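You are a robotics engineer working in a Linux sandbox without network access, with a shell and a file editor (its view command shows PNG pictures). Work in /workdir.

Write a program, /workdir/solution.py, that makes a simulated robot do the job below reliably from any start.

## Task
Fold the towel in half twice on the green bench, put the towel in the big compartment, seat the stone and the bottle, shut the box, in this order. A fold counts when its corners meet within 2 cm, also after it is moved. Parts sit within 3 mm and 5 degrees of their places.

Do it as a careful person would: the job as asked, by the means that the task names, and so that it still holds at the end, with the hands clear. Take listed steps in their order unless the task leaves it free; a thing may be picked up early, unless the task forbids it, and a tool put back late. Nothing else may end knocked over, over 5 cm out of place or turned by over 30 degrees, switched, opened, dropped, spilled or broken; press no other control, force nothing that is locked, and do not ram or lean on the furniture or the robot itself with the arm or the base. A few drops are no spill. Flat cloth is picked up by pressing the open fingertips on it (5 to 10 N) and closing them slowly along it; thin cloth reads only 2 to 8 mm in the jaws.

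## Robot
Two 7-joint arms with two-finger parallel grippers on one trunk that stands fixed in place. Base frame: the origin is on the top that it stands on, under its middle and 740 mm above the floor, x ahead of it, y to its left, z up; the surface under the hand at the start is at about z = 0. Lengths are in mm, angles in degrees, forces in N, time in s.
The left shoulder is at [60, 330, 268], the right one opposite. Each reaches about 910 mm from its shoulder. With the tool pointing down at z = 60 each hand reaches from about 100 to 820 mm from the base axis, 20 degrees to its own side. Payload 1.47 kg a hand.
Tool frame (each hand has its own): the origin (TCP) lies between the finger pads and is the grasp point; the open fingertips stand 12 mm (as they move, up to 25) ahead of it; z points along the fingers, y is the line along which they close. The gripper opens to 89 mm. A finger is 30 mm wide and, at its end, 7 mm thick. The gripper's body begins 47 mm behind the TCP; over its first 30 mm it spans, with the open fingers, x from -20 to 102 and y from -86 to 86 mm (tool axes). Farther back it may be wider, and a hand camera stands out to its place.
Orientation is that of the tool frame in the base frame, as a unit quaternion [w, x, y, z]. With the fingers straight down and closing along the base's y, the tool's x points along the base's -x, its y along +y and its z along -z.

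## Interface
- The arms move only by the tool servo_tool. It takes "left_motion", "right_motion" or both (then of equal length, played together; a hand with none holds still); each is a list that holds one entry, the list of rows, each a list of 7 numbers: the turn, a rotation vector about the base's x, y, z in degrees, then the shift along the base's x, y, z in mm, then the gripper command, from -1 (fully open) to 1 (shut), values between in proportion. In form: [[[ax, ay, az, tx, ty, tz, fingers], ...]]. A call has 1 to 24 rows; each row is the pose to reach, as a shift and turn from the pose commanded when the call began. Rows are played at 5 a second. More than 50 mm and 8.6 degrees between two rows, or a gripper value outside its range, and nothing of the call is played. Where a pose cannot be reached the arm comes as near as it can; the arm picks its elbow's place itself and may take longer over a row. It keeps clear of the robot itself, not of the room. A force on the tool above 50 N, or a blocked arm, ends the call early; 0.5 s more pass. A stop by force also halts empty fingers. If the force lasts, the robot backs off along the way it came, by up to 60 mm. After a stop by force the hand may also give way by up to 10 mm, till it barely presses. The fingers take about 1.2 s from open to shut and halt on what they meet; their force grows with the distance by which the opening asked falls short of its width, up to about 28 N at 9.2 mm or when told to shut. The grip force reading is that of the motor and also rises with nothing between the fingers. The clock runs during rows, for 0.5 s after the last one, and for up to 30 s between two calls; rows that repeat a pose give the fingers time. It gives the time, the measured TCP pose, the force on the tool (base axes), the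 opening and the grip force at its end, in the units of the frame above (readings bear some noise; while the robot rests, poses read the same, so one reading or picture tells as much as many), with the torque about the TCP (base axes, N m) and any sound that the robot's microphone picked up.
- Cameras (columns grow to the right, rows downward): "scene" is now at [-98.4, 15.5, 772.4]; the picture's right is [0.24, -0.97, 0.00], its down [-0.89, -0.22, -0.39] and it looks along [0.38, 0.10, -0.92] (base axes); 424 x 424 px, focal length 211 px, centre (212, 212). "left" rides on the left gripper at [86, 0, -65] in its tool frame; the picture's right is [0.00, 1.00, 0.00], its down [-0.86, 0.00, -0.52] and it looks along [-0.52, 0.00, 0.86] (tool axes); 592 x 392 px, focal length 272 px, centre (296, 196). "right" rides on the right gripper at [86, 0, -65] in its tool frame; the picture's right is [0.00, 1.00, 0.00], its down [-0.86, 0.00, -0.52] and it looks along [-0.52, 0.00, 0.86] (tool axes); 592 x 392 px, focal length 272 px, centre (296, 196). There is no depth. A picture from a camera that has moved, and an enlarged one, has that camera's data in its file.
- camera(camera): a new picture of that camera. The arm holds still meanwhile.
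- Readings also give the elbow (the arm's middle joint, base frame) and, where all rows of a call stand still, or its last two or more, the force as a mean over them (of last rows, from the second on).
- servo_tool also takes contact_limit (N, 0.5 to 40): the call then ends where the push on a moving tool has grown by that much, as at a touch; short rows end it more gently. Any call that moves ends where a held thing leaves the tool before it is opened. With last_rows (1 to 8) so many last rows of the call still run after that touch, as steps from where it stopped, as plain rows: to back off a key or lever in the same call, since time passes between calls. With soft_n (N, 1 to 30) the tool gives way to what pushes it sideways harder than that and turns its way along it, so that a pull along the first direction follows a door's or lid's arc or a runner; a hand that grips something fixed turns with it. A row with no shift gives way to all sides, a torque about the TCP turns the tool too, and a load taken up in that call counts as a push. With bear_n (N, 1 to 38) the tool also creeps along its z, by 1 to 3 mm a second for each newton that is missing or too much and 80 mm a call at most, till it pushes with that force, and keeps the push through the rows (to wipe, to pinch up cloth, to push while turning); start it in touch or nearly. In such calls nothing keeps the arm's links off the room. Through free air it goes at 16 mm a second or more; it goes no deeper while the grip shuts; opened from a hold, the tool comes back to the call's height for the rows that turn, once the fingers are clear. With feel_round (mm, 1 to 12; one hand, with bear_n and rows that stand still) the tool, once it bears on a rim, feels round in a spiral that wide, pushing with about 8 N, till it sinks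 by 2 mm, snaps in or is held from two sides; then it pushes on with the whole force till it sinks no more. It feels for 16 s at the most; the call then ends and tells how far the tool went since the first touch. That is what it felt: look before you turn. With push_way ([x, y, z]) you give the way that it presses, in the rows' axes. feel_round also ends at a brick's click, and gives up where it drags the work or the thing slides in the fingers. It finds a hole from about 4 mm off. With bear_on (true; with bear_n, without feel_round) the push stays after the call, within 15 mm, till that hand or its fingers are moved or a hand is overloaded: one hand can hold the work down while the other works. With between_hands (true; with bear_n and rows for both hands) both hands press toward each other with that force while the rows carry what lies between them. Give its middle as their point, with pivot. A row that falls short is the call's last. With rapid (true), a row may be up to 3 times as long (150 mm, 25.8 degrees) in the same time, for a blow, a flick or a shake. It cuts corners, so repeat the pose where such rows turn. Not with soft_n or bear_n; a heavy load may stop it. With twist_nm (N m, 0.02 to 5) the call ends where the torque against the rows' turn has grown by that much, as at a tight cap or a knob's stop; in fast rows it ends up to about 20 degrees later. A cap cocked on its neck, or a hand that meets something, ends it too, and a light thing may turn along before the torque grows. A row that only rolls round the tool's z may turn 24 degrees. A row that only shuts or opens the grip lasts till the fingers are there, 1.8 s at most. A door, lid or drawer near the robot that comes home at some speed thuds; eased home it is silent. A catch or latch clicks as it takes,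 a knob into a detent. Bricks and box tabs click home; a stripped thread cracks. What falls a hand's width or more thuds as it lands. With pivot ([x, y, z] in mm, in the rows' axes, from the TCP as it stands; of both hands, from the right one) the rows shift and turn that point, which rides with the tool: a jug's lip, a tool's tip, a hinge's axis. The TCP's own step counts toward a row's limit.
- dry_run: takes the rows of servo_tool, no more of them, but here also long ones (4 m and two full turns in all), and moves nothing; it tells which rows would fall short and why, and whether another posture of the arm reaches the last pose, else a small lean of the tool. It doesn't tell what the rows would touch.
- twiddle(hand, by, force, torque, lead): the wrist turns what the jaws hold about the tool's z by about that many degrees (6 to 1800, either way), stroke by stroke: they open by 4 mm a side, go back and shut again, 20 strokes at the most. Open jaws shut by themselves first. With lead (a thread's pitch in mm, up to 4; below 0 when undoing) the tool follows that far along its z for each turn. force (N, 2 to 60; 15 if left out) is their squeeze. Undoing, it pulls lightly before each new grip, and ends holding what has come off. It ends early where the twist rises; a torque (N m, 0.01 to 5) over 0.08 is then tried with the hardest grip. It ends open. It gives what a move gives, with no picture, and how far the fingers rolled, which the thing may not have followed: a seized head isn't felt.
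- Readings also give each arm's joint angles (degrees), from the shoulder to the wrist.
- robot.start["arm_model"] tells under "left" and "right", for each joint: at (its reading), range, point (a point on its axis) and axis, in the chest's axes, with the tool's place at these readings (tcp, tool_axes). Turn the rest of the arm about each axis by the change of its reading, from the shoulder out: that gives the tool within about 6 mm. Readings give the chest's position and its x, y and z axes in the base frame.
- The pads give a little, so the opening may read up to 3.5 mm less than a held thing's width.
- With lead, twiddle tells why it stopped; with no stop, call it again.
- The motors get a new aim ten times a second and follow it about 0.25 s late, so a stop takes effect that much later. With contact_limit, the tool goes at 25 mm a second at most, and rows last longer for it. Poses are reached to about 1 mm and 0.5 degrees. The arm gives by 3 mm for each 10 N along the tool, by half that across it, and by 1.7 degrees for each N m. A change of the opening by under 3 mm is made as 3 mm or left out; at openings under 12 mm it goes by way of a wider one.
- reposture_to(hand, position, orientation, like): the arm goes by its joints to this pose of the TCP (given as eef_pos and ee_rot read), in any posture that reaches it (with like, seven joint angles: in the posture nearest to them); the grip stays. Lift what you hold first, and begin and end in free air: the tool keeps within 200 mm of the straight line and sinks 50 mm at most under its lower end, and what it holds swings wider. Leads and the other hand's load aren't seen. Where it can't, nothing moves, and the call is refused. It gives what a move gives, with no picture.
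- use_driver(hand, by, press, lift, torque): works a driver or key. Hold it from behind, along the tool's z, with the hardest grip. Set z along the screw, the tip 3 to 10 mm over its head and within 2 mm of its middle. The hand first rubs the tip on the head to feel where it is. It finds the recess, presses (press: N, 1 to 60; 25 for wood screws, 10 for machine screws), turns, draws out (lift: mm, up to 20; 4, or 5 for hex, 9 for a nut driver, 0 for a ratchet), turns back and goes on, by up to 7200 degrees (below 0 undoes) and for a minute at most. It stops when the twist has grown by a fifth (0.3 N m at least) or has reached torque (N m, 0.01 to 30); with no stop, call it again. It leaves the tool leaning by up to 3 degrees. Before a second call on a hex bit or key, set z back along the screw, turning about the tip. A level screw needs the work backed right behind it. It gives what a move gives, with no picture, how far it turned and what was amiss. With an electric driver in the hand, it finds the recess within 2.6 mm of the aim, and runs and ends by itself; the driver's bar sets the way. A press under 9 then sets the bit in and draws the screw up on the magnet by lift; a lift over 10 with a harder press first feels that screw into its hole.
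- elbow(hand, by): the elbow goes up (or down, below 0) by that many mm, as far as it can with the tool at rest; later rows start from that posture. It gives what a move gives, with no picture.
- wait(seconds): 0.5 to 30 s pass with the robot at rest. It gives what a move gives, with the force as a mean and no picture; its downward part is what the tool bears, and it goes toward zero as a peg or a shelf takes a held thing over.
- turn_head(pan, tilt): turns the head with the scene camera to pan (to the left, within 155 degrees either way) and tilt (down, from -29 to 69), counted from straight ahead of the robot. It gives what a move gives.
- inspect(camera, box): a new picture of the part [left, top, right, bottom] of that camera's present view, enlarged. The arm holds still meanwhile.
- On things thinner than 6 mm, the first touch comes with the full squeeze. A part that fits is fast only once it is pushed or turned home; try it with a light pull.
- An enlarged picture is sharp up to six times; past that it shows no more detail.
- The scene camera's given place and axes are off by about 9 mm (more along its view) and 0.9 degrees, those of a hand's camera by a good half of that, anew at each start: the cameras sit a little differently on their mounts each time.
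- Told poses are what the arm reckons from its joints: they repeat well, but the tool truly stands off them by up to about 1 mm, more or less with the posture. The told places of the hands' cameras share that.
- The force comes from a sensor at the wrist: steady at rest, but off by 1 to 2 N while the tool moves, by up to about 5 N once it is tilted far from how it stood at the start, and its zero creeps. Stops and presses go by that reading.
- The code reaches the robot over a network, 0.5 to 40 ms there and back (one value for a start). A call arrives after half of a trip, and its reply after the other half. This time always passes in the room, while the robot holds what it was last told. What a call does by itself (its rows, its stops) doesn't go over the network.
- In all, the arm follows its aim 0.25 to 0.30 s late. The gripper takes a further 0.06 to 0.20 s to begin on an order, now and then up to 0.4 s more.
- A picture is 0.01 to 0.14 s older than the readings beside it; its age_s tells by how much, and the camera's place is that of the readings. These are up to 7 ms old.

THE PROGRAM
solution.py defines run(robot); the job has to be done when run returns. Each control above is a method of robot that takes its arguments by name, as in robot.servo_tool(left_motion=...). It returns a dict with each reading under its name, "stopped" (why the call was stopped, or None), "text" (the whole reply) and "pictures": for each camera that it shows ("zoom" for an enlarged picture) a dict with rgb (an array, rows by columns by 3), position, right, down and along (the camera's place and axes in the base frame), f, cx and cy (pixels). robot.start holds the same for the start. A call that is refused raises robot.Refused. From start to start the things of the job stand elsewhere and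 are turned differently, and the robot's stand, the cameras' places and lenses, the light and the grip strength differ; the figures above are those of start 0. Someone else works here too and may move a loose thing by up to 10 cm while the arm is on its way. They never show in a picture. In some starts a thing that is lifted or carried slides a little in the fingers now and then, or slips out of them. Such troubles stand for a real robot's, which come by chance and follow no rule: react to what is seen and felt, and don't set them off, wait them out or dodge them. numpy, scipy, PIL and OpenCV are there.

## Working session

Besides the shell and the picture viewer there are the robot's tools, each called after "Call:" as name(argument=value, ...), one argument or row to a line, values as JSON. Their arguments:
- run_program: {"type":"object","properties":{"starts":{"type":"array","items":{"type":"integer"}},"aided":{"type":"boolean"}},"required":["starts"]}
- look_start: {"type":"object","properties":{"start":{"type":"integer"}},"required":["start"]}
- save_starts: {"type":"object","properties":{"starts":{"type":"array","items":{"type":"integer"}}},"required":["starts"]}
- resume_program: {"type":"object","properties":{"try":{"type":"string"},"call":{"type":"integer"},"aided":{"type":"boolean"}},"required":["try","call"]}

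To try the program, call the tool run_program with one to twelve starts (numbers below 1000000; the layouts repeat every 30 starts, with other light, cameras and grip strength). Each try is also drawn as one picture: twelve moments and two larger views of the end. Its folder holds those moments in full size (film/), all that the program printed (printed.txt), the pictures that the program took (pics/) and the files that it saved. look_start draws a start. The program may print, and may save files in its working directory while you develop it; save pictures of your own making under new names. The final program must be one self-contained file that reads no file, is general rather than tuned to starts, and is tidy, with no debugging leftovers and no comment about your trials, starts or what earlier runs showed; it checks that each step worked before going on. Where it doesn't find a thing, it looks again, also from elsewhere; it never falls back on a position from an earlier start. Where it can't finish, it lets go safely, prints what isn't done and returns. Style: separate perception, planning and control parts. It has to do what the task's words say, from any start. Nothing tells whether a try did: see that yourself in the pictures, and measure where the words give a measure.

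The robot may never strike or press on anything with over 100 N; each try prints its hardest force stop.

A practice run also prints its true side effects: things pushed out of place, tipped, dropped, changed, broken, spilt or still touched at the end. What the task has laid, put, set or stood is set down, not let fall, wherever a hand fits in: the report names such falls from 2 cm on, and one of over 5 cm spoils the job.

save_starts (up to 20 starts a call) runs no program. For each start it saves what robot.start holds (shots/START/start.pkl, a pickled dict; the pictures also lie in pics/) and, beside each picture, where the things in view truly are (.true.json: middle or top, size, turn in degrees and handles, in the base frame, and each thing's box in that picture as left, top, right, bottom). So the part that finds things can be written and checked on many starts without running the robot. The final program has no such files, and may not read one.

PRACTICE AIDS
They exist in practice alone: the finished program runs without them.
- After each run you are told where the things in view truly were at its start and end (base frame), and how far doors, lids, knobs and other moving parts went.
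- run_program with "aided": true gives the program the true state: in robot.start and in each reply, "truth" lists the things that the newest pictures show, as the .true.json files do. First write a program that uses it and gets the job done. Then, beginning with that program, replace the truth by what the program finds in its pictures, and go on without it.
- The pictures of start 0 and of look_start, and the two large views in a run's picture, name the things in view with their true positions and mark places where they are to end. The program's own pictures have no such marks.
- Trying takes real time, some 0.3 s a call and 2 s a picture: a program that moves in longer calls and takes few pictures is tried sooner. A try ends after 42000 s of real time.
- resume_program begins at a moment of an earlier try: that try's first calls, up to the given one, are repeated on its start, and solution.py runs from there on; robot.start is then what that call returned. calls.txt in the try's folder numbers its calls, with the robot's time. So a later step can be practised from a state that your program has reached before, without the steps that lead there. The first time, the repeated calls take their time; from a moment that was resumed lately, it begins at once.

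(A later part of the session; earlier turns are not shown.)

View /workdir/runs/162_start5/strip.png

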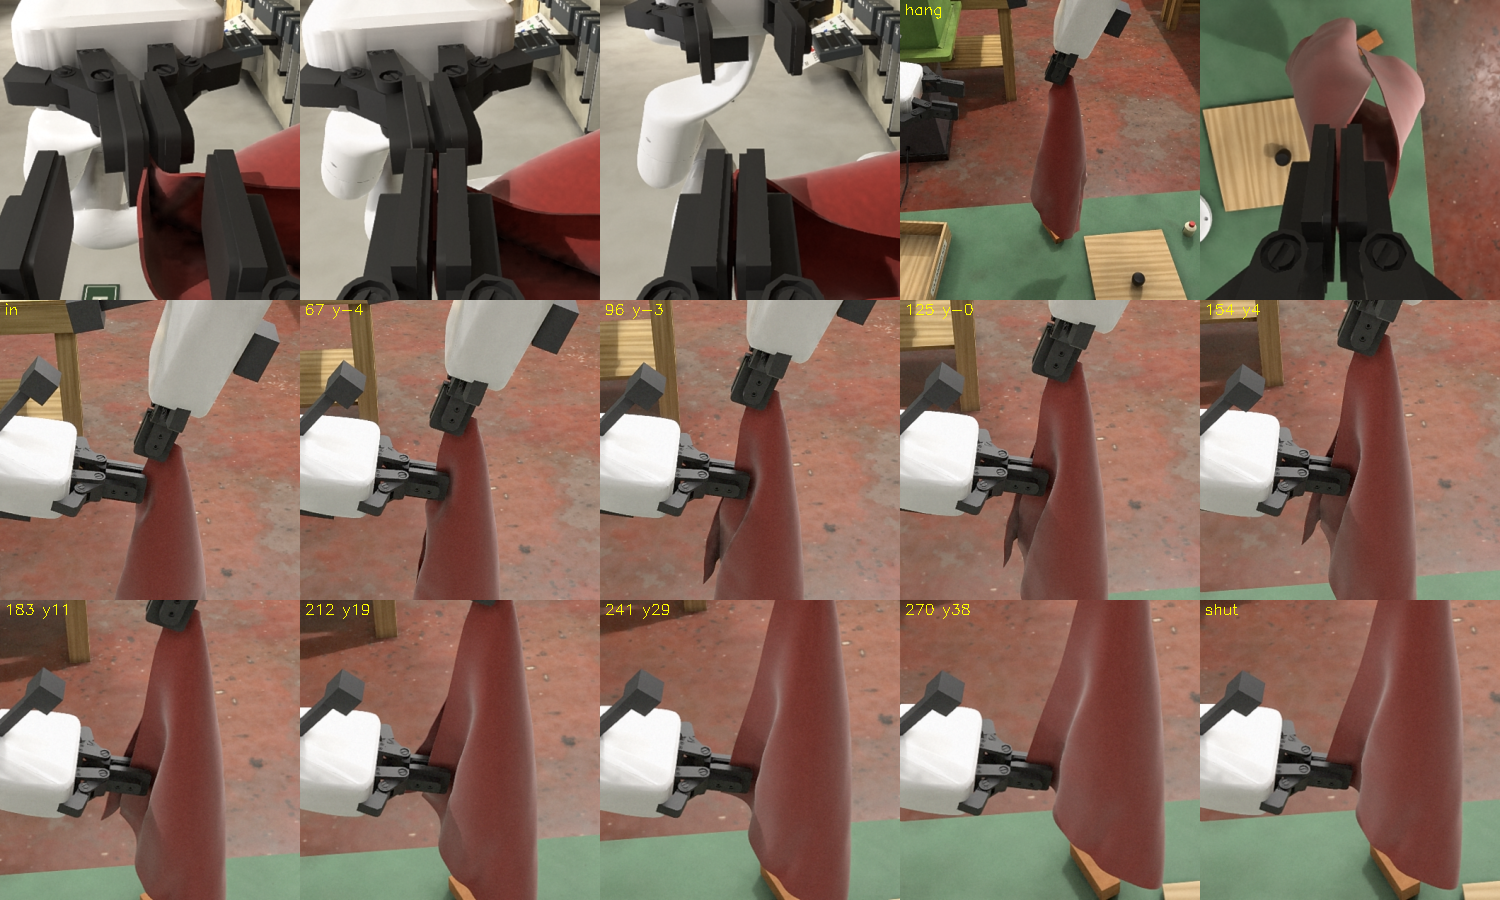

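```bash
cd /workdir && cp -r src src_v3 && cat > /tmp/p.py <<'E'
import sys; sys.path.insert(0,'/workdir/dev')
from ed import *
G='g_strokes.py'
between(G,'# Every step with the towel is a stroke.','@dataclass(frozen=True)\nclass Rub', '''# Every step with the towel is a stroke. A pinch takes it up by a hem near a corner. In the
# air the other hand takes that corner by its faces, and the first one runs down the hem to
# the next corner. Held so, the towel is halved at a station on the bench. The second fold,
# the flip, bites one end and lays it on the other, and the stow takes all four tips to the
# box. A spread draws the towel out when no corner lies free; a shift slides it under pressed
# fingertips. The frame of a bite faces the way the jaws close, into the cloth. A jaw's state
# is its frame, then its height and its tilt.
# ======================================================================================

BITE_DEPTH, CORNER_ROOM = 15.0, 70.0
PINCH_ROOM, PINCH_INSET, CORNER_DEPTH = 50.0, 3.0, 21.0
HALF_SIDE = TOWEL_SIDE / 2
BERTH = {"stone": 50.0, "bottle": 80.0, "lid": 12.0}
TILTS = (0.0, 20.0, -20.0, 40.0, -40.0)
TWIST = 90.0


@dataclass(frozen=True)
class Jaw:
    """A hand at the towel with its camera to the left (side 1) or right (-1), and from there turned backwards by `twist`."""
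    hand: str
    side: int
    twist: float = 0.0

    def pose(self, state, opening=3.0):
        axes = tool_axes(state[..., 2] - 90 * self.side, 0.0, self.side * state[..., 4]) @ turn(2, -self.side * self.twist)
        return Pose(at_height(state[..., :2], state[..., 3]) - tip_length(opening) * axes[..., 2], axes)


''')
between(G,'BITES = {','@dataclass\nclass Hold','''BITES = {"spread": Rub(42.0, 0.0, 0.2, 1.2, 8.0), "pinch": Rub(42.0, 0.0, 0.2, 0.3, 8.0),
         "flip": Rub(55.0, 0.0, 0.35, 2.0, 8.0), "stow": Rub(70.0, 0.0, 0.35, 3.0, 8.0), "shift": Rub(88.0, 88.0, 0.0, 0.0, 8.0)}
WIPE, PAT = Rub(14.0, 88.0, 0.5, 6.0, 4.0), Rub(0.0, 0.0, 0.0, 0.0, 3.0)


@dataclass(frozen=True)
class Stroke:
    """`kind` is "pinch", "halve", "flip", "stow", "spread" or "shift".

    The jaws hold at `offsets` to the left of the station, or for a pinch to the left of the hem.
    """
    kind: str
    offsets: tuple
    width: float
    length: float = TOWEL_SIDE

    @property
    def side(self):
        return 1 if sum(self.offsets) >= 0 else -1

    @property
    def way(self):
        """(along, height) of the jaws at the station, and for a flip their tilt."""
        if self.kind == "spread":
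            return (self.length, 400.0), (self.length - 215.0, 115.0), (0.0, 7.0)
        if self.kind == "halve":
            return (-40.0, 380.0), (-25.0, 295.0), (225.0, 115.0), (160.0, 120.0), (100.0, 98.0), (45.0, 45.0), (15.0, 8.0)
        if self.kind == "flip":
            angles = np.linspace(0, np.pi, 21)
            return tuple(zip(34 + (self.length - 69) * (1 - np.cos(angles)) / 2, 8 + 4 * angles + 100 * np.sin(angles) ** 1.4,
                             np.interp(angles, (1.25, 2.35), (0.0, -35.0))))
        return (55.0, 280.0), (65.0, 200.0), (20.0, 150.0), (-40.0, 80.0), (-60.0, 16.0)

    @property
    def lift(self):
        """(along, height) to which a bite is lifted for the towel to hang."""
        return {"stow": (84.0, 266.0), "pinch": (30.0, 400.0)}.get(self.kind, (45.0, 300.0))

    @property
    def release(self):
        """How wide the jaws open and how far they go back meanwhile, so that a finger on the cloth stays in place."""
        return {"flip": (50.0, 0.0), "stow": (30.0, 0.0), "halve": (16.0, 0.0)}.get(self.kind, (58.0, 29.0))

    @property
    def sheet(self):
        """The part of the bench that the cloth sweeps, in the station's frame."""
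        first, last = (-25.0, self.length - 10) if self.kind == "spread" else (-25.0, 185.0)
        return Rect(np.array([(first + last) / 2, 0.0]), 0.0, (last - first, self.width))

    @property
    def stances(self):
        """The ways to put a hand on the bite. After a pinch it has to turn the corner up and its camera ahead."""
        if self.kind == "pinch":
            return [(Jaw("left", -1),), (Jaw("right", 1),)]
        return [(Jaw(hand, side),) for hand in HANDS for side in (1, -1)]

    def state(self, station, along, height, tilt=0.0):
        return np.array([(*placed(station, along, offset), height, tilt) for offset in self.offsets])

    def middle(self, station):
        """Where the middle of the towel comes to lie."""
        if self.kind == "flip":
            return placed(station, 0.75 * self.length, *self.offsets)[:2]
        return placed(station, 0.0 if self.kind == "stow" else self.sheet.centre[0])[:2]

    def tips(self, station):
        """Frames at which the towel's free corners come to lie, facing into the cloth."""
        if self.kind == "spread":
            return [placed(station, self.length + 30, 0.0, 180.0)]
        if self.kind == "halve":
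            return [placed(station, 0.0, end * HALF_SIDE, -45 * end) for end in (1, -1)]
        return [placed(station, self.length, 0.0, 135 * self.side) if self.kind == "flip" else placed(station, -102.0)]

    def next_holds(self, frames):
        """The holds that the towel may offer once this stroke has laid it at these stations."""
        if self.kind == "halve":
            return [flipping_hold(placed(frames, 0.0, end * HALF_SIDE, -90 * end), end) for end in (1, -1)]
        return [stowing_hold(*self.tips(frames))] if self.kind == "flip" else pinching_holds(placed(frames, self.length - 30, 0.0, 180.0))


''')
between(G,'def spreading(','def flipping_hold','''HALVE, SPREAD = Stroke("halve", (129.0, -129.0), TOWEL_SIDE), Stroke("spread", (0.0,), HALF_SIDE, 325.0)
STOW, SHIFT = Stroke("stow", (0.0,), HALF_SIDE), Stroke("shift", (0.0,), TOWEL_SIDE)


@dataclass
class Meeting:
    """The hands in the air: the `holder` takes a corner and holds it at `top`, the `runner` runs down the hem.

    `hem` is 1 if the hem is on the side of the holder's camera, else -1.
    """
    top: np.ndarray
    runner: str
    hem: int

    @property
    def holder(self):
        return other(self.runner)

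    def pose(self, hand, out, down, lean, roll=0.0):
        """A hand with its fingertips out to its own side and down from the top, and its wrist leaning to that side."""
        side = 1 if hand == "left" else -1
        axes = tool_axes(90 * side, lean) @ turn(2, side * roll)
        return Pose(self.top + (0.0, side * out, -down) - tip_length(3.0) * axes[:, 2], axes)

    def offering(self, out):
        return self.pose(self.runner, out, 20.0, 80.0, -90.0)

    def taking(self, out):
        return self.pose(self.holder, out, 15.0, 90.0, -90.0)

    def holding(self):
        return self.pose(self.holder, 0.0, 0.0, 20.0, 90.0 * (self.hem - 1))

    def running(self, out, down):
        return self.pose(self.runner, out, down, 80.0)

    def hangs(self):
        """The stances, states and postures in which the hands can hold the hem level once they have both of its corners."""
        for hands, facing in ((HANDS, 0.0), (HANDS[::-1], 180.0)):
            stance = tuple(Jaw(hand, side, (TWIST + 90 * (self.hem - 1)) * (hand == self.holder)) for hand, side in zip(hands, (-1, 1)))
            state = HALVE.state(np.r_[self.top[:2], facing], 0.0, 400.0)
            starts = {self.holder: self.holding(), self.runner: self.running(30.0, 270.0)}
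            joints = {jaw.hand: follow(jaw.hand, upright_posture(jaw.hand, starts[jaw.hand]), straight(starts[jaw.hand], jaw.pose(own)))[-1]
                      for jaw, own in zip(stance, state)}
            if min(map(joint_slack, joints.values())) > 8:
                yield stance, state, joints


def pinching_holds(tip, spread=90.0):
    """The holds on the two hems of a corner. The frame `tip` faces between them; `spread` is the angle that they make."""
    return [Hold(Stroke("pinch", (way * PINCH_INSET,), 0.0), [placed(placed(tip, 0.0, 0.0, -way * spread / 2), PINCH_ROOM, way * PINCH_INSET)])
            for way in (1, -1)]


''')
between(G,'def plucking_holds','def folded_holds','''def plucking_holds(points, cost=0.0):
    """Holds on the top layer alone, by which the towel falls open however it is folded."""
    return [Hold(SPREAD, [np.r_[point, facing]], cost) for point in points for facing in range(0, 360, 45)]


def unfolding_holds(towel):
    """The holds that take a rumpled towel up by a corner, or else lay a corner free. A stroke costs about 40."""
    def bite(index):
        return placed(np.r_[towel.at(index), towel.inward(index)], BITE_DEPTH)

    def hem(index):
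        """How likely the outline is an edge of the cloth's own there."""
        return towel.thinness(bite(index)) * (0.3 + 0.7 * towel.free.take(index, mode="wrap"))

    holds = [Hold(SPREAD, [bite(index)], 130 - 25 * hem(index)) for index in range(0, len(towel.outline), 30)]
    holds += plucking_holds([point for point in towel.prism.lattice(40) if towel.depth_inside(point) > 25], 160.0)
    for corner in towel.corners:
        tip = np.sqrt(corner.merit) * towel.thinness(placed(corner.frame, 26.0))
        for hold in pinching_holds(corner.frame, corner.spread):
            way = hold.stroke.side
            flat = hem(corner.index + 35 * way) * np.sqrt(hem(corner.index + 60 * way)) * min(towel.smooth_run(corner.index, way) / 75, 1.0)
            holds.append(replace(hold, cost=170 * (1 - np.sqrt(tip * flat))))
            holds.append(Hold(SPREAD, [bite(corner.index + int(way * CORNER_ROOM))], 130 - 15 * (tip + hem(corner.index + int(way * CORNER_ROOM)))))
    return holds


''')
sub(G,'state[..., 2] + 90 * jaw.side + 180','state[..., 2] + (90 - jaw.twist) * jaw.side + 180')
between(G,'def widened(','def glide(','')
between(G,'@dataclass\nclass Course','        hull = cv2.convexHull','''@dataclass
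class Course:
    """A planned stroke: the jaws' states from the bite till they hang at the station, and from there till they let go.

    A pinch ends at a `meeting` of the hands, from which the course `sequel` goes on.
    """
    stroke: Stroke
    stance: tuple
    station: np.ndarray
    carry: list
    lay: list
    cost: float
    meeting: Meeting = None
    sequel: "Course" = None

    def sweeps(self, towel, points):
        """How far points lie from the part of the bench that the towel and the jaws pass over."""
        spots = [towel.outline, self.stance[0].pose(self.carry[0][0]).outward(gripper_points(56.0))[:36, :2]]
        sheet, ring = [placed(self.station, *corner)[:2] for corner in self.stroke.sheet.corners()], direction(np.arange(0, 360, 45))
        if self.stroke.kind == "flip":
            spots.append(self.stance[0].pose(self.lay[-1][0]).outward(gripper_points(FULL_OPENING))[:42, :2])
        elif self.stroke is SHIFT:
            spots += [moved(at_height(point, 0.0), self.carry[0][0, :3], glide(self.carry + self.lay, 40.0)[:, 0, :3])[:, :2]
                      for point in towel.outline[::20]]
        elif self.stroke is SPREAD:
            spots += [self.carry[-2][0, :2] + 45 * ring, sheet]
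        elif self.stroke is HALVE:
            spots = [sheet]
        elif self.meeting:
            spots.append(self.meeting.top[:2] + 40 * ring)
''')
sub(G,'''        return (points @ normals.T - (hull * normals).sum(1)).max(-1)''','''        gaps = (points @ normals.T - (hull * normals).sum(1)).max(-1)
        return np.minimum(gaps, self.sequel.sweeps(towel, points)) if self.sequel else gaps''')
sub(G,'''        self.frames, self.stations = {}, {}
''','''        self.frames, self.stations = {}, {}
        spots = np.array(list(itertools.product((340.0, 365.0, 390.0), range(-90, 91, 30))))
        self.top = at_height(spots[(room.clearance(spots).clip(max=140) - 0.3 * norm(spots - (390.0, 0.0))).argmax()], 480.0)
''')
sub(G,'''onward.min(0) if stroke is HALVE else onward.mean(0)''','''onward.min(0)''')
between(G,'        inward, height = stroke.way[0][1]','    def _costs','''        lifted, good = bitten.copy(), margin > 0
        lifted[:, good], high, high_winding = poise(stance, [placed(hold.bites[0][good], stroke.lift[0])], stroke.lift[1], TILTS, self.room)
        margin[good] = np.where((high_winding == winding[:, good]).all(0), np.minimum(margin[good], high), 0.0)
        laying = 0.0 if stroke.kind == "pinch" else self._workable(stroke, stance)[1].min(initial=np.inf)
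        return [bitten, lifted], tightness(margin) + laying

''')
sub(G,'''def onward(self, stroke, stance, carry, joints, span, loose, dread=1.0):
        """The best course for jaws that start from these postures, pass the states `carry` and then keep a span, or None.''','''def onward(self, stroke, stance, carry, joints, loose, dread=1.0):
        """The best course for jaws that start from these postures and first pass the states `carry`, or None.''')
sub(G,'widened(states[:, 0] + [0, 0, unwind, 0, 0], span)','states[:, 0] + [0, 0, unwind, 0, 0]')
sub(G,'''        if hold.stroke.kind != "flip":
            return self.onward(hold.stroke, stance, carry, joints, hold.stroke.span, loose)
''','''        if hold.stroke.kind == "pinch":
            meeting = Meeting(self.top, stance[0].hand, -hold.stroke.side * stance[0].side)
            sequel = way_margin(stance, joints, carry, self.room) > 0 and self.halving(meeting, loose)
            return sequel and Course(hold.stroke, stance, sequel.station, carry, [], sequel.cost, meeting, sequel)
        if hold.stroke.kind != "flip":
            return self.onward(hold.stroke, stance, carry, joints, loose)
''')
sub(G,'''    def _course(self''','''    def halving(self, meeting, loose):
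        """The best course on from a meeting of the hands, or None."""
        courses = [self.onward(HALVE, stance, [state], joints, loose) for stance, state, joints in meeting.hangs()]
        return min(filter(None, courses), key=lambda course: course.cost, default=None)

    def _course(self''')
sub(G,'''        middle = np.mean(hold.bites, axis=0)
        start = placed(middle, 45.0, 0.0, 90.0) if hold.stroke.kind in ("spread", "halve") else np.r_[towel.prism.centre, middle[2]]
''','''        start = np.r_[towel.prism.centre, hold.bites[0][2]]
''')
sub(G,'''30.0 if hold.stroke.kind in ("spread", "halve") else''','''30.0 if hold.stroke.kind in ("spread", "pinch") else''')
between(G,'def plan_approach','def plan_parking','''def plan_approach(course, room):
    """The posture just over the bite, or None if the arm cannot get there."""
    (jaw,), opening = course.stance, BITES[course.stroke.kind].first
    joints, idle = upright_posture(jaw.hand, jaw.pose(course.carry[0][0] + [0, 0, 0, 85.0, 0])), resting_posture(other(jaw.hand))
    refused = any(arm == jaw.hand and np.abs(joints - posture).max() < 2 for arm, posture in room.refused)
    if refused or min(arm_margin(jaw.hand, joints, room, opening), pair_margin({jaw.hand: joints})) <= 0:
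        return None
    route = find_route(jaw.hand, resting_posture(jaw.hand), joints, lambda trial: posture_gap(jaw.hand, trial, room, idle, opening), room)
    return joints if route else None


''')
D='d_towel.py'
sub(D,'''    inward: float
    merit: float
''','''    inward: float
    spread: float
    merit: float

    @property
    def frame(self):
        return np.r_[self.point, self.inward]
''')
sub(D,'heading(sum(ways)), 1 /','heading(sum(ways)), angle, 1 /')
open('/workdir/src/'+D,'a').write('''

class HemGauge:
    """Tells from views of a hand's side how deep a hem runs between its nearly shut fingers."""

    def __init__(self, view, tool):
        """Finds the near fingertip, as a grey block with cloth on three sides; `fit` is near 1 if it is clearly seen."""
        pattern = np.ones((49, 18), np.float32)
        pattern[6:43, 6:] = -1
        fits = cv2.matchTemplate(self._cloth(view, tool), pattern / pattern.size, cv2.TM_CCORR)[:, 10:30]
        self.row, self.column = np.add(np.unravel_index(fits.argmax(), fits.shape), (43, 16))
        self.fit = fits.max()

    @staticmethod
    def _cloth(view, tool):
        """The plane between the fingers in millimetres, from ahead of their tips backwards: 1 for cloth, -1 for grey."""
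        ahead, aside = np.meshgrid(np.arange(50.0, -45.0, -1), np.arange(-50.0, 45.0))
        pixels = view.project(tool.outward(np.stack([aside, 0 * aside, ahead], -1)))
        return np.clip(6 * (view.sample(view.colours[..., 0], pixels) - 0.52), -1, 1)

    def depth(self, view, tool):
        """How much of the far finger the cloth hides."""
        strip = self._cloth(view, tool)[self.row + 3:self.row + 12, self.column:].mean(0)
        return float(np.r_[0, np.cumsum(strip)].argmax())
''')
E
python3 /tmp/p.py && python3 dev/build.py && cd dev && cat > pl1.py <<'E'
from off import *
import lib,time
STATES=['113_start%s.pkl'%s for s in '0/s051 2/s050 4/s050 5/s052 6/s057 7/s051 8/s051 9/s066 10/s050 11/s049'.split()]+['115_start1/s082.pkl','115_start3/s080.pkl','093_start12/s052.pkl','093_start15/s046.pkl','093_start17/s050.pkl','115_start19/s093.pkl']
if __name__=='__main__':
  lib.TWIST=float(sys.argv[1])
  for p in STATES:
    room,th=room_of(p); P=StrokePlanner(room,th['box']); loose={n:t.prism for n,t in th.items() if n in SEATS}; t=time.time(); out=[]
    for r in HANDS:
        for hem in (1,-1):
            c=P.halving(Meeting(P.top,r,hem),loose); out.append('-' if c is None else f'{c.cost:.0f}@{c.station[2]%360:.0f}')
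    print(p[9:11],P.top[:2].astype(int),int(P.grid.read(P.clearance,P.top[None])[0]),*out,f'{time.time()-t:.0f}s')
E
(python3 pl1.py 90 > /tmp/a.txt & python3 pl1.py 30 > /tmp/b.txt; wait); paste /tmp/a.txt <(cut -d']' -f2 /tmp/b.txt)
```

```text
0/ [390  90] 120 11@0 9@90 10@90 10@285 12s	 120 11@0 11@345 10@90 11@0 13s
2/ [340 -90] 105 14@180 17@45 12@75 11@75 9s	 105 14@180 14@180 11@75 20@165 11s
4/ [390 -90] 103 12@240 11@60 10@225 11@60 12s	 103 11@60 11@60 10@225 16@15 12s
5/ [365   0] 134 8@285 8@285 9@90 10@90 14s	 134 11@285 11@210 9@90 16@180 24s
6/ [390 -90] 103 9@180 11@105 9@180 11@0 9s	 103 9@180 9@180 9@180 11@165 9s
7/ [390  30] 138 3@285 3@285 3@120 3@285 12s	 138 3@285 3@330 3@345 3@0 13s
8/ [390 -90] 126 11@180 13@0 11@180 13@0 10s	 126 11@180 11@180 11@180 13@0 9s
9/ [390 -90] 64 8@195 11@15 8@195 11@15 8s	 64 8@195 8@195 8@195 11@15 8s
10 [390 -90] 106 9@180 12@60 9@180 12@60 12s	 106 9@180 9@180 9@180 11@165 12s
11 [390   0] 243 4@180 11@315 4@210 9@15 13s	 243 3@210 3@210 3@210 8@165 15s
1/ [390   0] 250 3@150 3@300 2@210 3@90 13s	 250 2@210 2@210 2@210 3@150 15s
3/ [390   0] 46 4@180 6@0 4@180 6@0 7s	 46 4@180 4@180 4@180 6@0 8s
12 [340 -90] 124 9@225 7@60 7@60 7@60 16s	 124 7@60 7@60 5@225 11@30 16s
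15 [365 -60] 127 9@195 11@15 9@195 11@15 8s	 127 9@195 9@195 9@195 11@15 9s
17 [390  90] 117 3@345 3@345 4@180 5@15 13s	 117 3@345 3@0 3@345 3@0 12s
19 [390   0] 276 2@210 4@270 2@210 4@270 12s	 276 2@210 2@210 2@210 3@150 14s
```

```bash
cd /workdir && cat > src/i_unfurl.py <<'E'


class Unfurler:
    """Gets a pinched towel to hang from two neighbouring corners, each held by its faces."""

    ENTRY, END, DEPTH, GAP = 38.0, 270.0, 16.0, 5.0

    def __init__(self, place, meeting):
        self.place, self.arms, self.eyes, self.meeting = place, place.arms, place.eyes, meeting
        self.runner, self.holder = meeting.runner, meeting.holder

    def _move(self, goals, step=25.0, settle=1, **options):
        return self.arms.move(goals, step, settle, lenient=True, **options)

    def _check_grip(self, hand):
        if not self.arms.holds_cloth(hand):
            raise Trouble("the towel is not in the fingers")

    def _clamp(self, hand):
        """Shuts a hand, a second time if it halts on a twist of the cloth. Returns whether it holds a single layer."""
        arms = self.arms
        for again in (False, True):
            if again:
                arms.grip({hand: 14.0}, rows=2)
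            arms.play({hand: [arms.aim[hand]] * 2}, {hand: 0.0}, lenient=True)
            if arms.width(hand) < 3.6:
                break
        note("clamp", hand, arms.width(hand))
        return arms.holds_cloth(hand) and arms.width(hand) < 2.3

    def _side_view(self):
        tool = self.arms.pose(self.runner)
        return self.eyes.enlarge("scene", tool.outward(cuboid(250, 2, -110, 140))), tool

    def _hand_over(self):
        """Turns the pinch level, so that the corner stands out from it, and takes the corner with the other hand."""
        arms, place, meeting, runner, holder = self.arms, self.place, self.meeting, self.runner, self.holder
        place.travel(runner, meeting.offering(0.0))
        self._check_grip(runner)
        arms.grip({holder: 40.0})
        place.travel(holder, meeting.taking(110.0))
        self._move({holder: meeting.taking(45.0)})
        peek("offer", meeting)
        self._move({holder: meeting.taking(8.0)}, 10.0)
        arms.grip({holder: 14.0}, rows=3)
        if not self._clamp(holder):
            raise Trouble("the corner of the towel was not caught")
        peek("taken", meeting)
        arms.grip({runner: 50.0}, rows=3)
        self._move({runner: meeting.offering(90.0)}, 20.0, settle=0)

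    def _enter(self):
        """Puts the runner's fingers loosely round the hem under the holder. Returns a gauge and how far out they stand."""
        out = -8.0
        for _ in range(3):
            self._move({self.runner: self.meeting.running(out, self.ENTRY)}, 15.0)
            self.arms.grip({self.runner: self.GAP}, rows=4)
            sight = self._side_view()
            gauge = HemGauge(*sight)
            excess = gauge.depth(*sight) - self.DEPTH
            note("entered", out, gauge.fit, excess, gauge.row, gauge.column, self.arms.width(self.runner))
            if abs(excess) < 8.0:
                break
            self.arms.grip({self.runner: 40.0}, rows=2)
            out += np.clip(excess, -10.0, 10.0)
        else:
            raise Trouble("the hem of the towel was not caught")
        return gauge, out + excess

    def _run_down(self):
        """Runs down the hem, steering so that it stays well between the pads. Returns its depth at the end, or 0."""
        gauge, out = self._enter()
        log = []
        for length in np.linspace(self.ENTRY, self.END, 9)[1:]:
            out = min(out + 3.0, length / 2)
            snagged = self._move({self.runner: self.meeting.running(out, np.sqrt(length ** 2 - out ** 2))}, 10.0, contact_limit=5.0)
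            self._check_grip(self.holder)
            depth = gauge.depth(*self._side_view())
            log.append(f"{out:.0f}:{depth:.0f}")
            if snagged or depth < 4.0:
                note("lost", snagged, *log)
                return 0.0
            out += np.clip(depth - self.DEPTH, -10.0, 15.0)
        note("ran", *log)
        return depth

    def unfurl(self):
        """Returns for each hand how far its fingertips are from the held hem and from the hem next to it."""
        arms, meeting, runner = self.arms, self.meeting, self.runner
        self.eyes.turn_head(meeting.top[1] / 8, 46.0)
        self._hand_over()
        for _ in range(3):
            self._move({self.holder: meeting.holding(), runner: meeting.running(130.0, 45.0)}, settle=5)
            peek("hang", meeting)
            depth = self._run_down()
            if depth and self._clamp(runner):
                peek("ran", meeting)
                return {runner: (depth, 6.0 + depth / 3), self.holder: (PINCH_INSET, CORNER_DEPTH + 2)}
            arms.grip({runner: 50.0}, rows=2)
            self._move({runner: arms.aim[runner].shifted(-80 * arms.aim[runner].axes[:, 2])}, settle=0)
        raise Trouble("the hem of the towel could not be followed")
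E
cat > /tmp/p.py <<'E'
import sys; sys.path.insert(0,'/workdir/dev')
from ed import *
H='h_control.py'
sub(H,'''    def force(self, hand):''','''    def holds_cloth(self, hand):
        return self.opening[hand] < 1 and self.width(hand) > 0.8

    def force(self, hand):''')
sub(H,'''    def enlarge(self, name, points):''','''    def turn_head(self, pan, tilt):
        self.arms.reply = self.arms.robot.turn_head(pan=float(pan), tilt=tilt)
        return self.look("scene")

    def enlarge(self, name, points):''')
sub(H,'''        self.arms.reply = self.arms.robot.turn_head(pan=0.0, tilt=62.0)
        self.bench, self.wall = find_bench(self.eyes.look("scene"))''','''        self.bench, self.wall = find_bench(self.overlook())''')
sub(H,'''        self.arms.reply = self.arms.robot.turn_head(pan=float(self.bench.centre[1] / 15), tilt=62.0)
        self.bench, self.wall = find_bench(self.eyes.look("scene"))''','''        self.bench, self.wall = find_bench(self.overlook())''')
sub(H,'''    def look_at(self''','''    def overlook(self):
        return self.eyes.turn_head(self.bench.centre[1] / 15 if self.bench else 0.0, 62.0)

    def look_at(self''')
sub(H,'''        self.rest(*HANDS)
        return None
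''','''        self.rest(*HANDS)
        self.overlook()
        return None
''')
sub(H,'''        self.rest(*HANDS)
        views = overview''','''        self.rest(*HANDS)
        self.overlook()
        views = overview''')
sub(H,'Towel([self.eyes.look("scene")], self.bench)','Towel([self.overlook()], self.bench)')
F='j_folder.py'
between(F,'    @property\n    def span','    @property\n    def loose','''    @property
    def holding(self):
        return [self.arms.holds_cloth(hand) for hand in self.hands]

''')
sub(F,'            if approach:\n','            if approach is not None:\n')
sub(F,'in ("spread", "halve") else BERTH','in ("spread", "pinch") else BERTH')
between(F,'    def _take_hold','        if course.stroke is not SHIFT','''    def _aim_pinch(self, course):
        """Looks at the corner from just over it. Returns the frames for the pinch."""
        bite, way = course.carry[0][0, :3], course.stroke.side
        tip = placed(bite, -PINCH_ROOM, -way * PINCH_INSET, 45 * way)
        corner = self._see(self.hands[0]).corner_near(tip[:2], tip[2], 15.0)
        if corner is None:
            raise Trouble("the towel is not where it was")
        frame = next(hold.bites[0] for hold in pinching_holds(corner.frame, corner.spread) if hold.stroke == course.stroke)
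        tw(f"pinch {corner.point - tip[:2]} {corner.spread:.0f} {wrap(frame[2] - bite[2]):.0f}", frame)
        return np.r_[frame[:2], bite[2] + wrap(frame[2] - bite[2])][None]

    def _take_hold(self, course, approach):
        arms, place, rub, (jaw,) = self.arms, self.place, BITES[course.stroke.kind], course.stance
        place.rest(other(jaw.hand))
        place.rise(jaw.hand)
        arms.grip({jaw.hand: rub.first})
        place.go(jaw.hand, approach)
        self.stance, self.state = course.stance, course.carry[0] + [0, 0, 0, 75.0, 0]
        arms.move({jaw.hand: jaw.pose(self.state[0], rub.first)}, step=20.0, settle=1)
        frames = self._aim_pinch(course) if course.meeting else course.carry[0][:, :3]
        idle = self._touch(frames, rub)
        if not place.towel.is_seen_by(self.eyes.look(jaw.hand)):
            raise Trouble("the towel is not where it was")
''')
between(F,'    def _stretch','    def _release','')
between(F,'    def _spread','    def _hover','''    def _spread(self, course):
        """Draws the hanging towel out over the bench."""
        self._glide(course.lay, 20.0, settle=1)
        self._check_grip()
        self._release(SPREAD)
        return SPREAD, course.station

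    def _aim_halving(self, station):
        """The station that suits the corners on the bench, as far as the hands' cameras show them lying flat."""
        found = [(corner.point, tips[:2]) for hand, tips in zip(self.hands, HALVE.tips(station))
                 if (corner := self._see(hand).corner_near(tips[:2], tips[2], 60.0))]
        note("resting", found); tw("resting", station)
        if len(found) == 2:
            (left, _), (right, _) = found
            return np.r_[(left + right) / 2, station[2] + wrap(heading(left_of(right - left)) - station[2])]
        return station + at_height(found[0][0] - found[0][1], 0.0) if found else station

    def _halve(self, pinch):
        """Lays the lower half on the bench and the held corners on its corners."""
        course, grips = pinch.sequel, Unfurler(self.place, pinch.meeting).unfurl()
        return self._halve2(course, grips)

    def _halve2(self, course, grips):
        station, grips = course.station, [grips[jaw.hand] for jaw in course.stance]
        stash(self, course, grips)
        self.stance, self.state = course.stance, course.carry[0]
        self.arms.move({jaw.hand: jaw.pose(state) for jaw, state in zip(self.stance, self.state)}, step=20.0, lenient=True)
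        self._glide([*course.carry[1:-1], halving_states(course, station, grips)[0]], 28.0, settle=5)
        peek2("hang", self)
        for keys, step in ((slice(1, 5), 22.0), (slice(5, 6), 16.0), (slice(6, 7), 10.0)):
            self._glide(halving_states(course, station, grips)[keys], step, settle=1)
            self._check_grip()
            peek2("lay", self)
            station = self._aim_halving(station) if keys.stop < 7 else station
        self._release(HALVE)
        peek2("off", self); tw("halved", station)
        return HALVE, station

''')
between(F,'    def _lay(self','    def let_go','')
sub(F,'self._lay(course)','{"pinch": self._halve, "flip": self._flip, "stow": self._stow, "spread": self._spread}[course.stroke.kind](course)')
sub(F,'unfolding_holds(towel, self.stroke.tips(self.station) if self.stroke else [])','unfolding_holds(towel)')
sub('g_strokes.py','''class StrokePlanner:''','''def halving_states(course, station, grips):
    """The jaws' states on the way of a halving, for fingertips that hold at (depth, inset) from their corners."""
    states = []
    for key, planned, slope in zip(HALVE.way, [course.carry[-1], *course.lay], (90, 90, 135, 95, 55, 25, 0)):
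        keys = [key + (depth - 12.0) * direction(-slope) for depth, _ in grips]
        states.append(np.array([(*placed(station, along, side * (HALF_SIDE - 2 - inset)), height, own[4])
                                for (along, height), (_, inset), side, own in zip(keys, grips, (1, -1), planned)]))
    return states


class StrokePlanner:''')
E
python3 /tmp/p.py && cat > dev/hooks.py <<'E'
def KK(): return np.array(_S['truth']['towel']['own_corners'], float)
def tw(tag, frame=None):
    t = _S['truth'].get('towel')
    if t:
        K = KK(); D = np.sort(norm(K[:, None] - K)[np.triu_indices(4, 1)]).round().astype(int).tolist()
        L = K if frame is None else np.c_[Rect(frame[:2], frame[2], (0, 0)).inward(K), K[:, 2]]
        note('TOWEL', tag, 'top', int(t['top_z']), str(L.round().astype(int).tolist()).replace(' ', ''), D[1], D[5])
        return D
def keep(place, stroke=None, station=None, **more):
    pickle.dump(dict(bench=vars(place.bench), wall=place.wall, things={n: vars(t.pose) for n, t in place.things.items()}, mounts=place.eyes.mounts, opening=place.arms.opening, stroke=stroke and (vars(stroke), station), **more), open(f"s{_S['calls']:03d}.pkl", 'wb'))
def restore(robot, path):
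    d = pickle.load(open('/workdir/runs/' + path, 'rb')); _S['calls'] = int(path[-7:-4])
    place = _S['place'] = Workplace(Spy(robot))
    place.bench, place.wall = Rect(**d['bench']), d['wall']
    place.things = {n: Thing(n, Pose(**p)) for n, p in d['things'].items()}
    place.eyes.mounts = d['mounts']; place.arms.opening.update(d.get('opening', {}))
    for t in robot.start.get('truth') or []: _S['truth'][t['name']] = t
    return place, d
def stash(f, course, grips): keep(f.place, stance=[vars(j) for j in course.stance], grips=grips, meeting=vars(_S['meeting']), station_=course.station); note('HALVE', course.stance, course.station, course.cost)
FILM = []; NCOL = 7; PEEK = True
def film(im, tag):
    h, w = im.shape[:2]; im = cv2.resize((255 * (np.asarray(im)[:, (w - h) // 2:][:, :h] / 255) ** .8).astype(np.uint8), (256, 256), interpolation=cv2.INTER_AREA)
    cv2.putText(im, tag, (4, 14), 0, 0.5, (255, 255, 0)); FILM.append(im); ims = FILM + [0 * im] * (-len(FILM) % NCOL)
    cv2.imwrite('strip.png', np.vstack([np.hstack(ims[i:i + NCOL]) for i in range(0, len(ims), NCOL)])[..., ::-1]); cv2.imwrite(f'f{len(FILM):02d}_{tag.split()[0]}.png', im[..., ::-1])
def snap(hand, box, tag): film(list(_S['place'].arms.robot.inspect(camera=hand, box=box)['pictures'].values())[0]['rgb'], tag)
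def scene_at(p, r, tag): film(_S['place'].eyes.enlarge('scene', p + drum(r, -r / 2, r / 2)).rgb, tag)
def peek(tag, m):
    _S['meeting'] = m
    if not PEEK: return
    arms = _S['place'].arms; h = m.holder if tag in ('taken', 'hang') else m.runner
    if tag == 'offer': snap(m.holder, [186, 110, 406, 330], tag)
    elif tag == 'ran': scene_at(arms.pose(h).point, 80, tag)
    else: snap(h, [176, 130, 416, 370], tag)
    if 'towel' in _S['truth']: t = arms.pose(h); K = KK(); i = norm(K - t.point).argmin(); note('PEEK', tag, i, t.inward(K[i]) - [0, 0, 24.5])
def peek2(tag, f):
    if not PEEK: return
    if tag in ('hang',): f.place.overlook(); scene_at(at_height(f.state[:, :2].mean(0), f.state[0, 3] * .6), 220, 'two')
    else:
        for h in f.hands: snap(h, [100, 0, 492, 392], f'{tag} {h}')
E
cat > dev/e55.py <<'E'
def run(robot):
    global TWIST
    try:
        TWIST = VAR
        place, _ = restore(robot, '113_start5/s052.pkl'); arms = place.arms; arms.opening = dict(left=0., right=0.); f = Folder(place, Packer(place)); place.things['lid'] = Thing('lid', standing((272, -200), 97.))
        m = _S['meeting'] = Meeting(np.array([390., 0, 480]), 'left', 1); StrokePlanner.IN_THE_WAY = dict(stone=50, bottle=50, lid=50); BERTH.update(stone=25.)
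        c = f.planner.halving(m, f.loose); print(c.station, c.cost)
        f._halve2(c, dict(left=(29., 15.), right=(1., 23.)))
    except Exception: print(traceback.format_exc()[-400:])
E
echo 'python3 dev/build.py dev/tail.py dev/hooks.py "$@"' > dev/b.sh; echo "VAR=90." > dev/var.py; sh dev/b.sh dev/var.py dev/e55.py; python3 dev/chk.py
```

```text
(no output)
```

Call:
resume_program(
  try="162_start5",
  call=125,
  aided=true,
)

```text
start 5: the program ran to its end; ended at 209 s after 23 calls; force stops 0; side effects: none; picture: runs/163_start5/film.png
truly, at the start (base frame, mm): towel middle [252.0, 42.0, 18.0], its own corners [[270.0, 50.0, 1.0], [282.0, 113.0, 26.0], [289.0, 98.0, 42.0], [212.0, -70.0, 1.0]], 26% lying open; green bench top [150.0, 38.0, 0.0], turned 96.0 degrees; big compartment top [295.0, 355.0, 6.0], turned -2.0 degrees; cleaning kit box middle [296.0, 386.0, 31.0], turned -2.0 degrees; oilstone middle [411.0, -6.0, 13.0], turned 30.0 degrees; dropper bottle middle [412.0, -352.0, 23.0], turned 126.0 degrees; kit box lid middle [335.0, -181.0, 20.0], turned 96.0 degrees
truly, at the end (base frame, mm): towel middle [352.0, 38.0, 7.0], its own corners [[286.0, 186.0, 3.0], [285.0, 186.0, 1.0], [387.0, -60.0, 1.0], [279.0, -111.0, 17.0]], 47% lying open; green bench top [150.0, 38.0, 0.0], turned 96.0 degrees; big compartment top [295.0, 355.0, 6.0], turned -2.0 degrees; cleaning kit box middle [296.0, 386.0, 31.0], turned -2.0 degrees; oilstone middle [411.0, -6.0, 13.0], turned 30.0 degrees; dropper bottle middle [412.0, -352.0, 23.0], turned 126.0 degrees; kit box lid middle [272.0, -203.0, 20.0], turned 96.0 degrees
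[286.  88.   0.] 80.42575384675067
```

```bash
cd /workdir && grep -v "^.*resting \[" runs/163_start5/log.txt | cut -c1-230
```

```text
[52 173s] HALVE (Jaw(hand='left', side=-1, twist=0.0), Jaw(hand='right', side=1, twist=90.0)) [286.  88.   0.] 80.43
[63 200s] TOWEL resting top 127 [[109,146,113],[-2,110,1],[112,-151,1],[96,-125,127]] 162 317
[68 203s] TOWEL resting top 70 [[60,146,67],[3,147,1],[110,-104,1],[37,-125,70]] 103 283
[75 209s] TOWEL halved top 43 [[0,145,3],[-1,145,1],[101,-101,1],[-7,-152,17]] 121 297
```

View /workdir/runs/163_start5/strip.png

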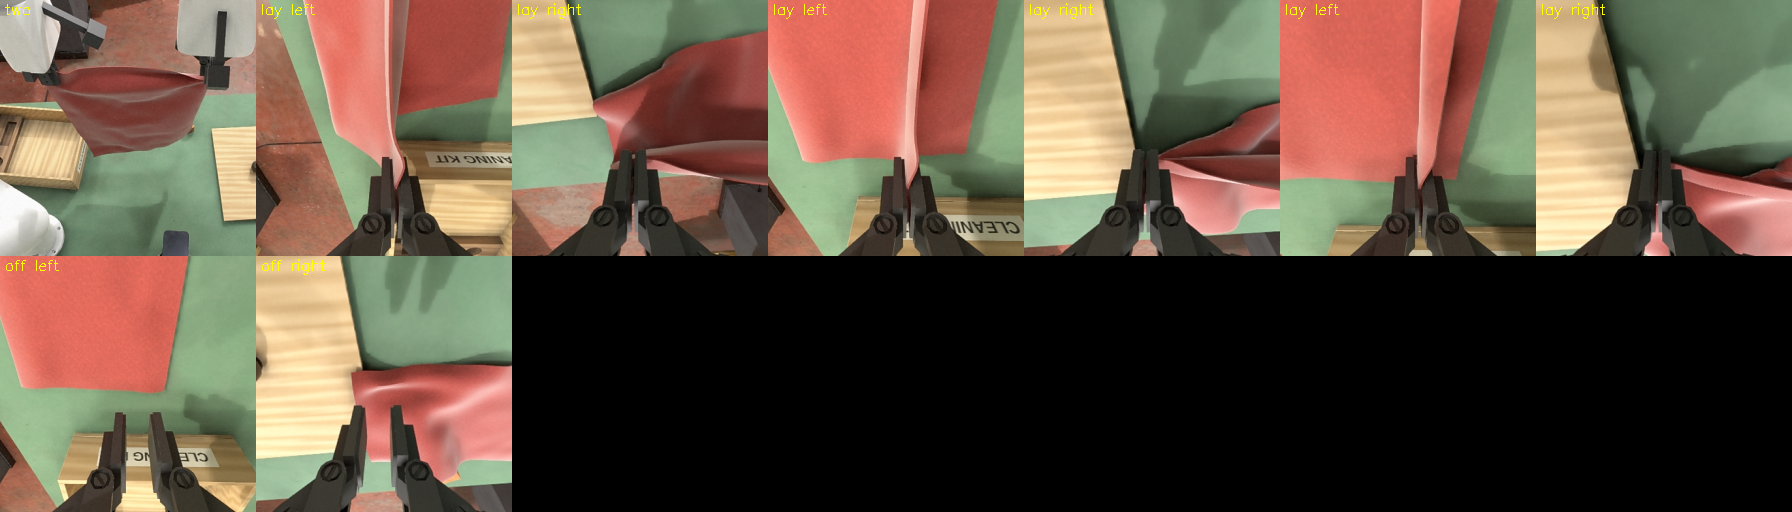

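```bash
cd /workdir && sed -n 108,191p src/i_parts.py; cat dev/build.py
```

```text
            arms.play({hand: [arms.aim[hand]] * 8}, bear_n=10.0, push_way=[0.0, 0.0, -1.0], **way)

    def _let_go(self):
        arms, hand, thing = self.arms, self.hand, self.held
        rest = standing if thing.upright or thing.name != "bottle" else lying
        self.place.things[self.name] = Thing(self.name, rest(thing.centre, thing.yaw, max(thing.floor, 0.0) * self.holding))
        self.name = None
        arms.grip({hand: min(arms.width(hand) + 9.0, FULL_OPENING)})
        arms.shift(hand, np.clip(190.0 - arms.aim[hand].point[2], 1.0, HOVER[thing.name]) * UP, step=30.0)

    def _set_down(self, goal):
        self._look_at_hold()
        self._poise(goal, 36.0)
        self._lower(goal, 15.0)
        self._let_go()

    def free_hand(self):
        """After a mishap: sets down on a free spot what is still held, or else notes where it was lost."""
        place, arms, hand = self.place, self.arms, self.hand
        for _ in range(3):
            if not self.holding:
                break
            try:
                arms.shift(hand, max(HOVER[self.name] + 10 - self.held.floor, 1.0) * UP, step=20.0)
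                grip = self.hold.inverse()
                carries = (best_goal(self.name, hand, grip, self.width, goals, costs, place.room)
                           for goals, costs in handy_poses(self.held, place.things["box"], place.room))
                goal = next((carry.goal for carry in carries if carry), place.things[self.name].pose)
                place.travel(hand, goal.then(grip).shifted(HOVER[self.name] * UP), self.held)
                self._set_down(goal)
            except Trouble:
                continue
        if self.holding:
            self._lower(standing(self.held.centre, 0.0))
        if self.name:
            self._let_go()

    def _sits(self, name):
        """Whether a look from above shows the thing in its seat."""
        box = self.place.things["box"]
        seat = Thing(name, seat_poses(name, box)[0])
        view = self.place.look_at(at_height(box.centre, 40.0))
        if name == "lid":
            lid, support = fit_thing([view], "shut box", (*box.centre, box.yaw))
            return support > 0.8 and looks_right(view, Thing(name, lid.pose.at(seat.floor)))
        if self.place.recognise(view, box):
            seat = Thing(name, seat_poses(name, self.place.things["box"])[0])
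        top = HULLS[name][HULLS[name][:, 2] == HULLS[name][:, 2].max()]
        shares = [share_of(view, "stone" if name == "stone" else "towel", seat.pose.outward(top * [part, part, 1])) for part in (0.3, 0.6)]
        return min(shares) > 0.7

    def put_aside(self, name, plan):
        """Moves a thing to the spot that `plan(thing)` finds for it."""
        try:
            self._set_down(self._take(name, plan))
        finally:
            self.free_hand()

    def seat(self, name):
        """One try at taking a thing from where it lies into its place in the box."""
        place = self.place

        def to_seat(thing):
            return plan_seating(thing, place.things["box"], place.room)

        for _ in range(3):
            if to_seat(place.measure(name)):
                break
            self.put_aside(name, lambda thing: plan_relay(thing, place.things["box"], place.room))
        place.measure("box")
        try:
            goal = self._aim_at_pocket(self._take(name, to_seat))
            if goal is None:
                raise Trouble("the box is not where it was")
            self._poise(goal, 36.0)
            goal = self._aim_at_pocket(goal) or goal
            self._poise(goal, 20.0)
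            self._lower(goal)
            self._press_home(goal)
            self._let_go()
        finally:
            self.free_hand()
        if not self._sits(name):
            raise Trouble(f"the {name} is not seen in its place")
import glob,sys
src=''.join(open(f).read() for f in sorted(glob.glob('/workdir/src/[a-z]_*.py')))
open('/workdir/dev/lib.py','w').write(src)
if len(sys.argv)>1:
    extra='' if sys.argv[1]=='final' else ''.join('\n\n'+open(f).read() for f in sys.argv[1:])
    open('/workdir/solution.py','w').write(src+extra)
```

```bash
cd /workdir && cat > src/k_job.py <<'E'


# ======================================================================================
# The job
# ======================================================================================

def persist(step, tries):
    """Repeats a step, which looks anew each time, till it goes through."""
    for tries_left in range(tries - 1, -1, -1):
        try:
            return step()
        except Trouble:
            if not tries_left:
                raise


def pack_towel(place, packer):
    folder = Folder(place, packer)
    for _ in range(30):
        persist(lambda: folder.make(folder.find_holds()), 8)
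        if folder.stroke is STOW:
            place.towel = None
            return
    raise Trouble("its folds did not come out neat")


def run(robot):
    place = Workplace(robot)
    packer = Packer(place)
    steps = {"find the things": lambda: persist(place.survey, 3),
             "fold the towel and put it in the box": lambda: pack_towel(place, packer),
             "seat the stone": lambda: persist(lambda: packer.seat("stone"), 12),
             "seat the bottle": lambda: persist(lambda: packer.seat("bottle"), 12),
             "shut the box": lambda: persist(lambda: packer.seat("lid"), 12)}
    for index, step in enumerate(steps.values()):
        try:
            step()
        except Trouble as trouble:
            print(f"Not done: {'; '.join(list(steps)[index:])} ({trouble}).")
            break
    with contextlib.suppress(Trouble):
        place.rest(*HANDS)
E
cat > dev/cloth.py <<'E'
_view0 = Eyes._view
def _view1(s, *a): v = _view0(s, *a); v.call = _S['calls']; return v
Eyes._view = _view1
HIST = []; LIMIT = 2400
_w0 = Workplace.__init__
def _w1(s, robot): _w0(s, robot if isinstance(robot, Spy) else Spy(robot)); _S['place'] = s
Workplace.__init__ = _w1
def _init(s, *a): Exception.__init__(s, *a); note('TROUBLE', *a); HIST.append('!' + str(a[0]).replace('the ', '').replace('towel', 'T')[:26])
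Trouble.__init__ = _init
_find0, _make0, _seat0 = Folder.find_holds, Folder.make, Packer.seat
def _find1(f):
    holds = _find0(f); stroke, station = f.stroke, f.station
    keep(f.place, stroke, station, views=[v.call for v in f.place.towel.views])
    D = tw('seen ' + (stroke.kind if stroke else ''), stroke and (placed(station, stroke.length) if stroke.kind == 'flip' else station))
    if D and HIST and HIST[-1] in ('halve', 'flip'): HIST.append(D[1] if stroke is HALVE else D[5])
    if time.time() - _S['t0'] > LIMIT: raise TimeoutError
    return holds
def _make1(f, holds):
    n = f.shifts_made; _make0(f, holds); HIST.append('shift' if f.shifts_made > n else f.stroke.kind)
def _seat1(p, name): _seat0(p, name); HIST.append(name)
Folder.find_holds, Folder.make, Packer.seat = _find1, _make1, _seat1
_run0 = run
def run(robot):
    try: _run0(robot)
    except TimeoutError: pass
    except Exception: note(traceback.format_exc()); print(traceback.format_exc()[-300:])
    print(*HIST, (tw('end') or [0])[-1], round((time.time() - _S['t0']) / 60), 'min', sep='|')
E
cat > /tmp/p.py <<'E'
import sys; sys.path.insert(0,'/workdir/dev')
from ed import *
F='j_folder.py'
between(F,'        heights = [self._feel(placed(station','        return stroke, station','        peek2("flipped", self)\n')
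between(F,'        heights = [self._feel(placed(course','        return STOW','        peek2("stowed", self)\n')
E
python3 /tmp/p.py; sh dev/b.sh dev/cloth.py; python3 dev/chk.py
```

```text
(no output)
```

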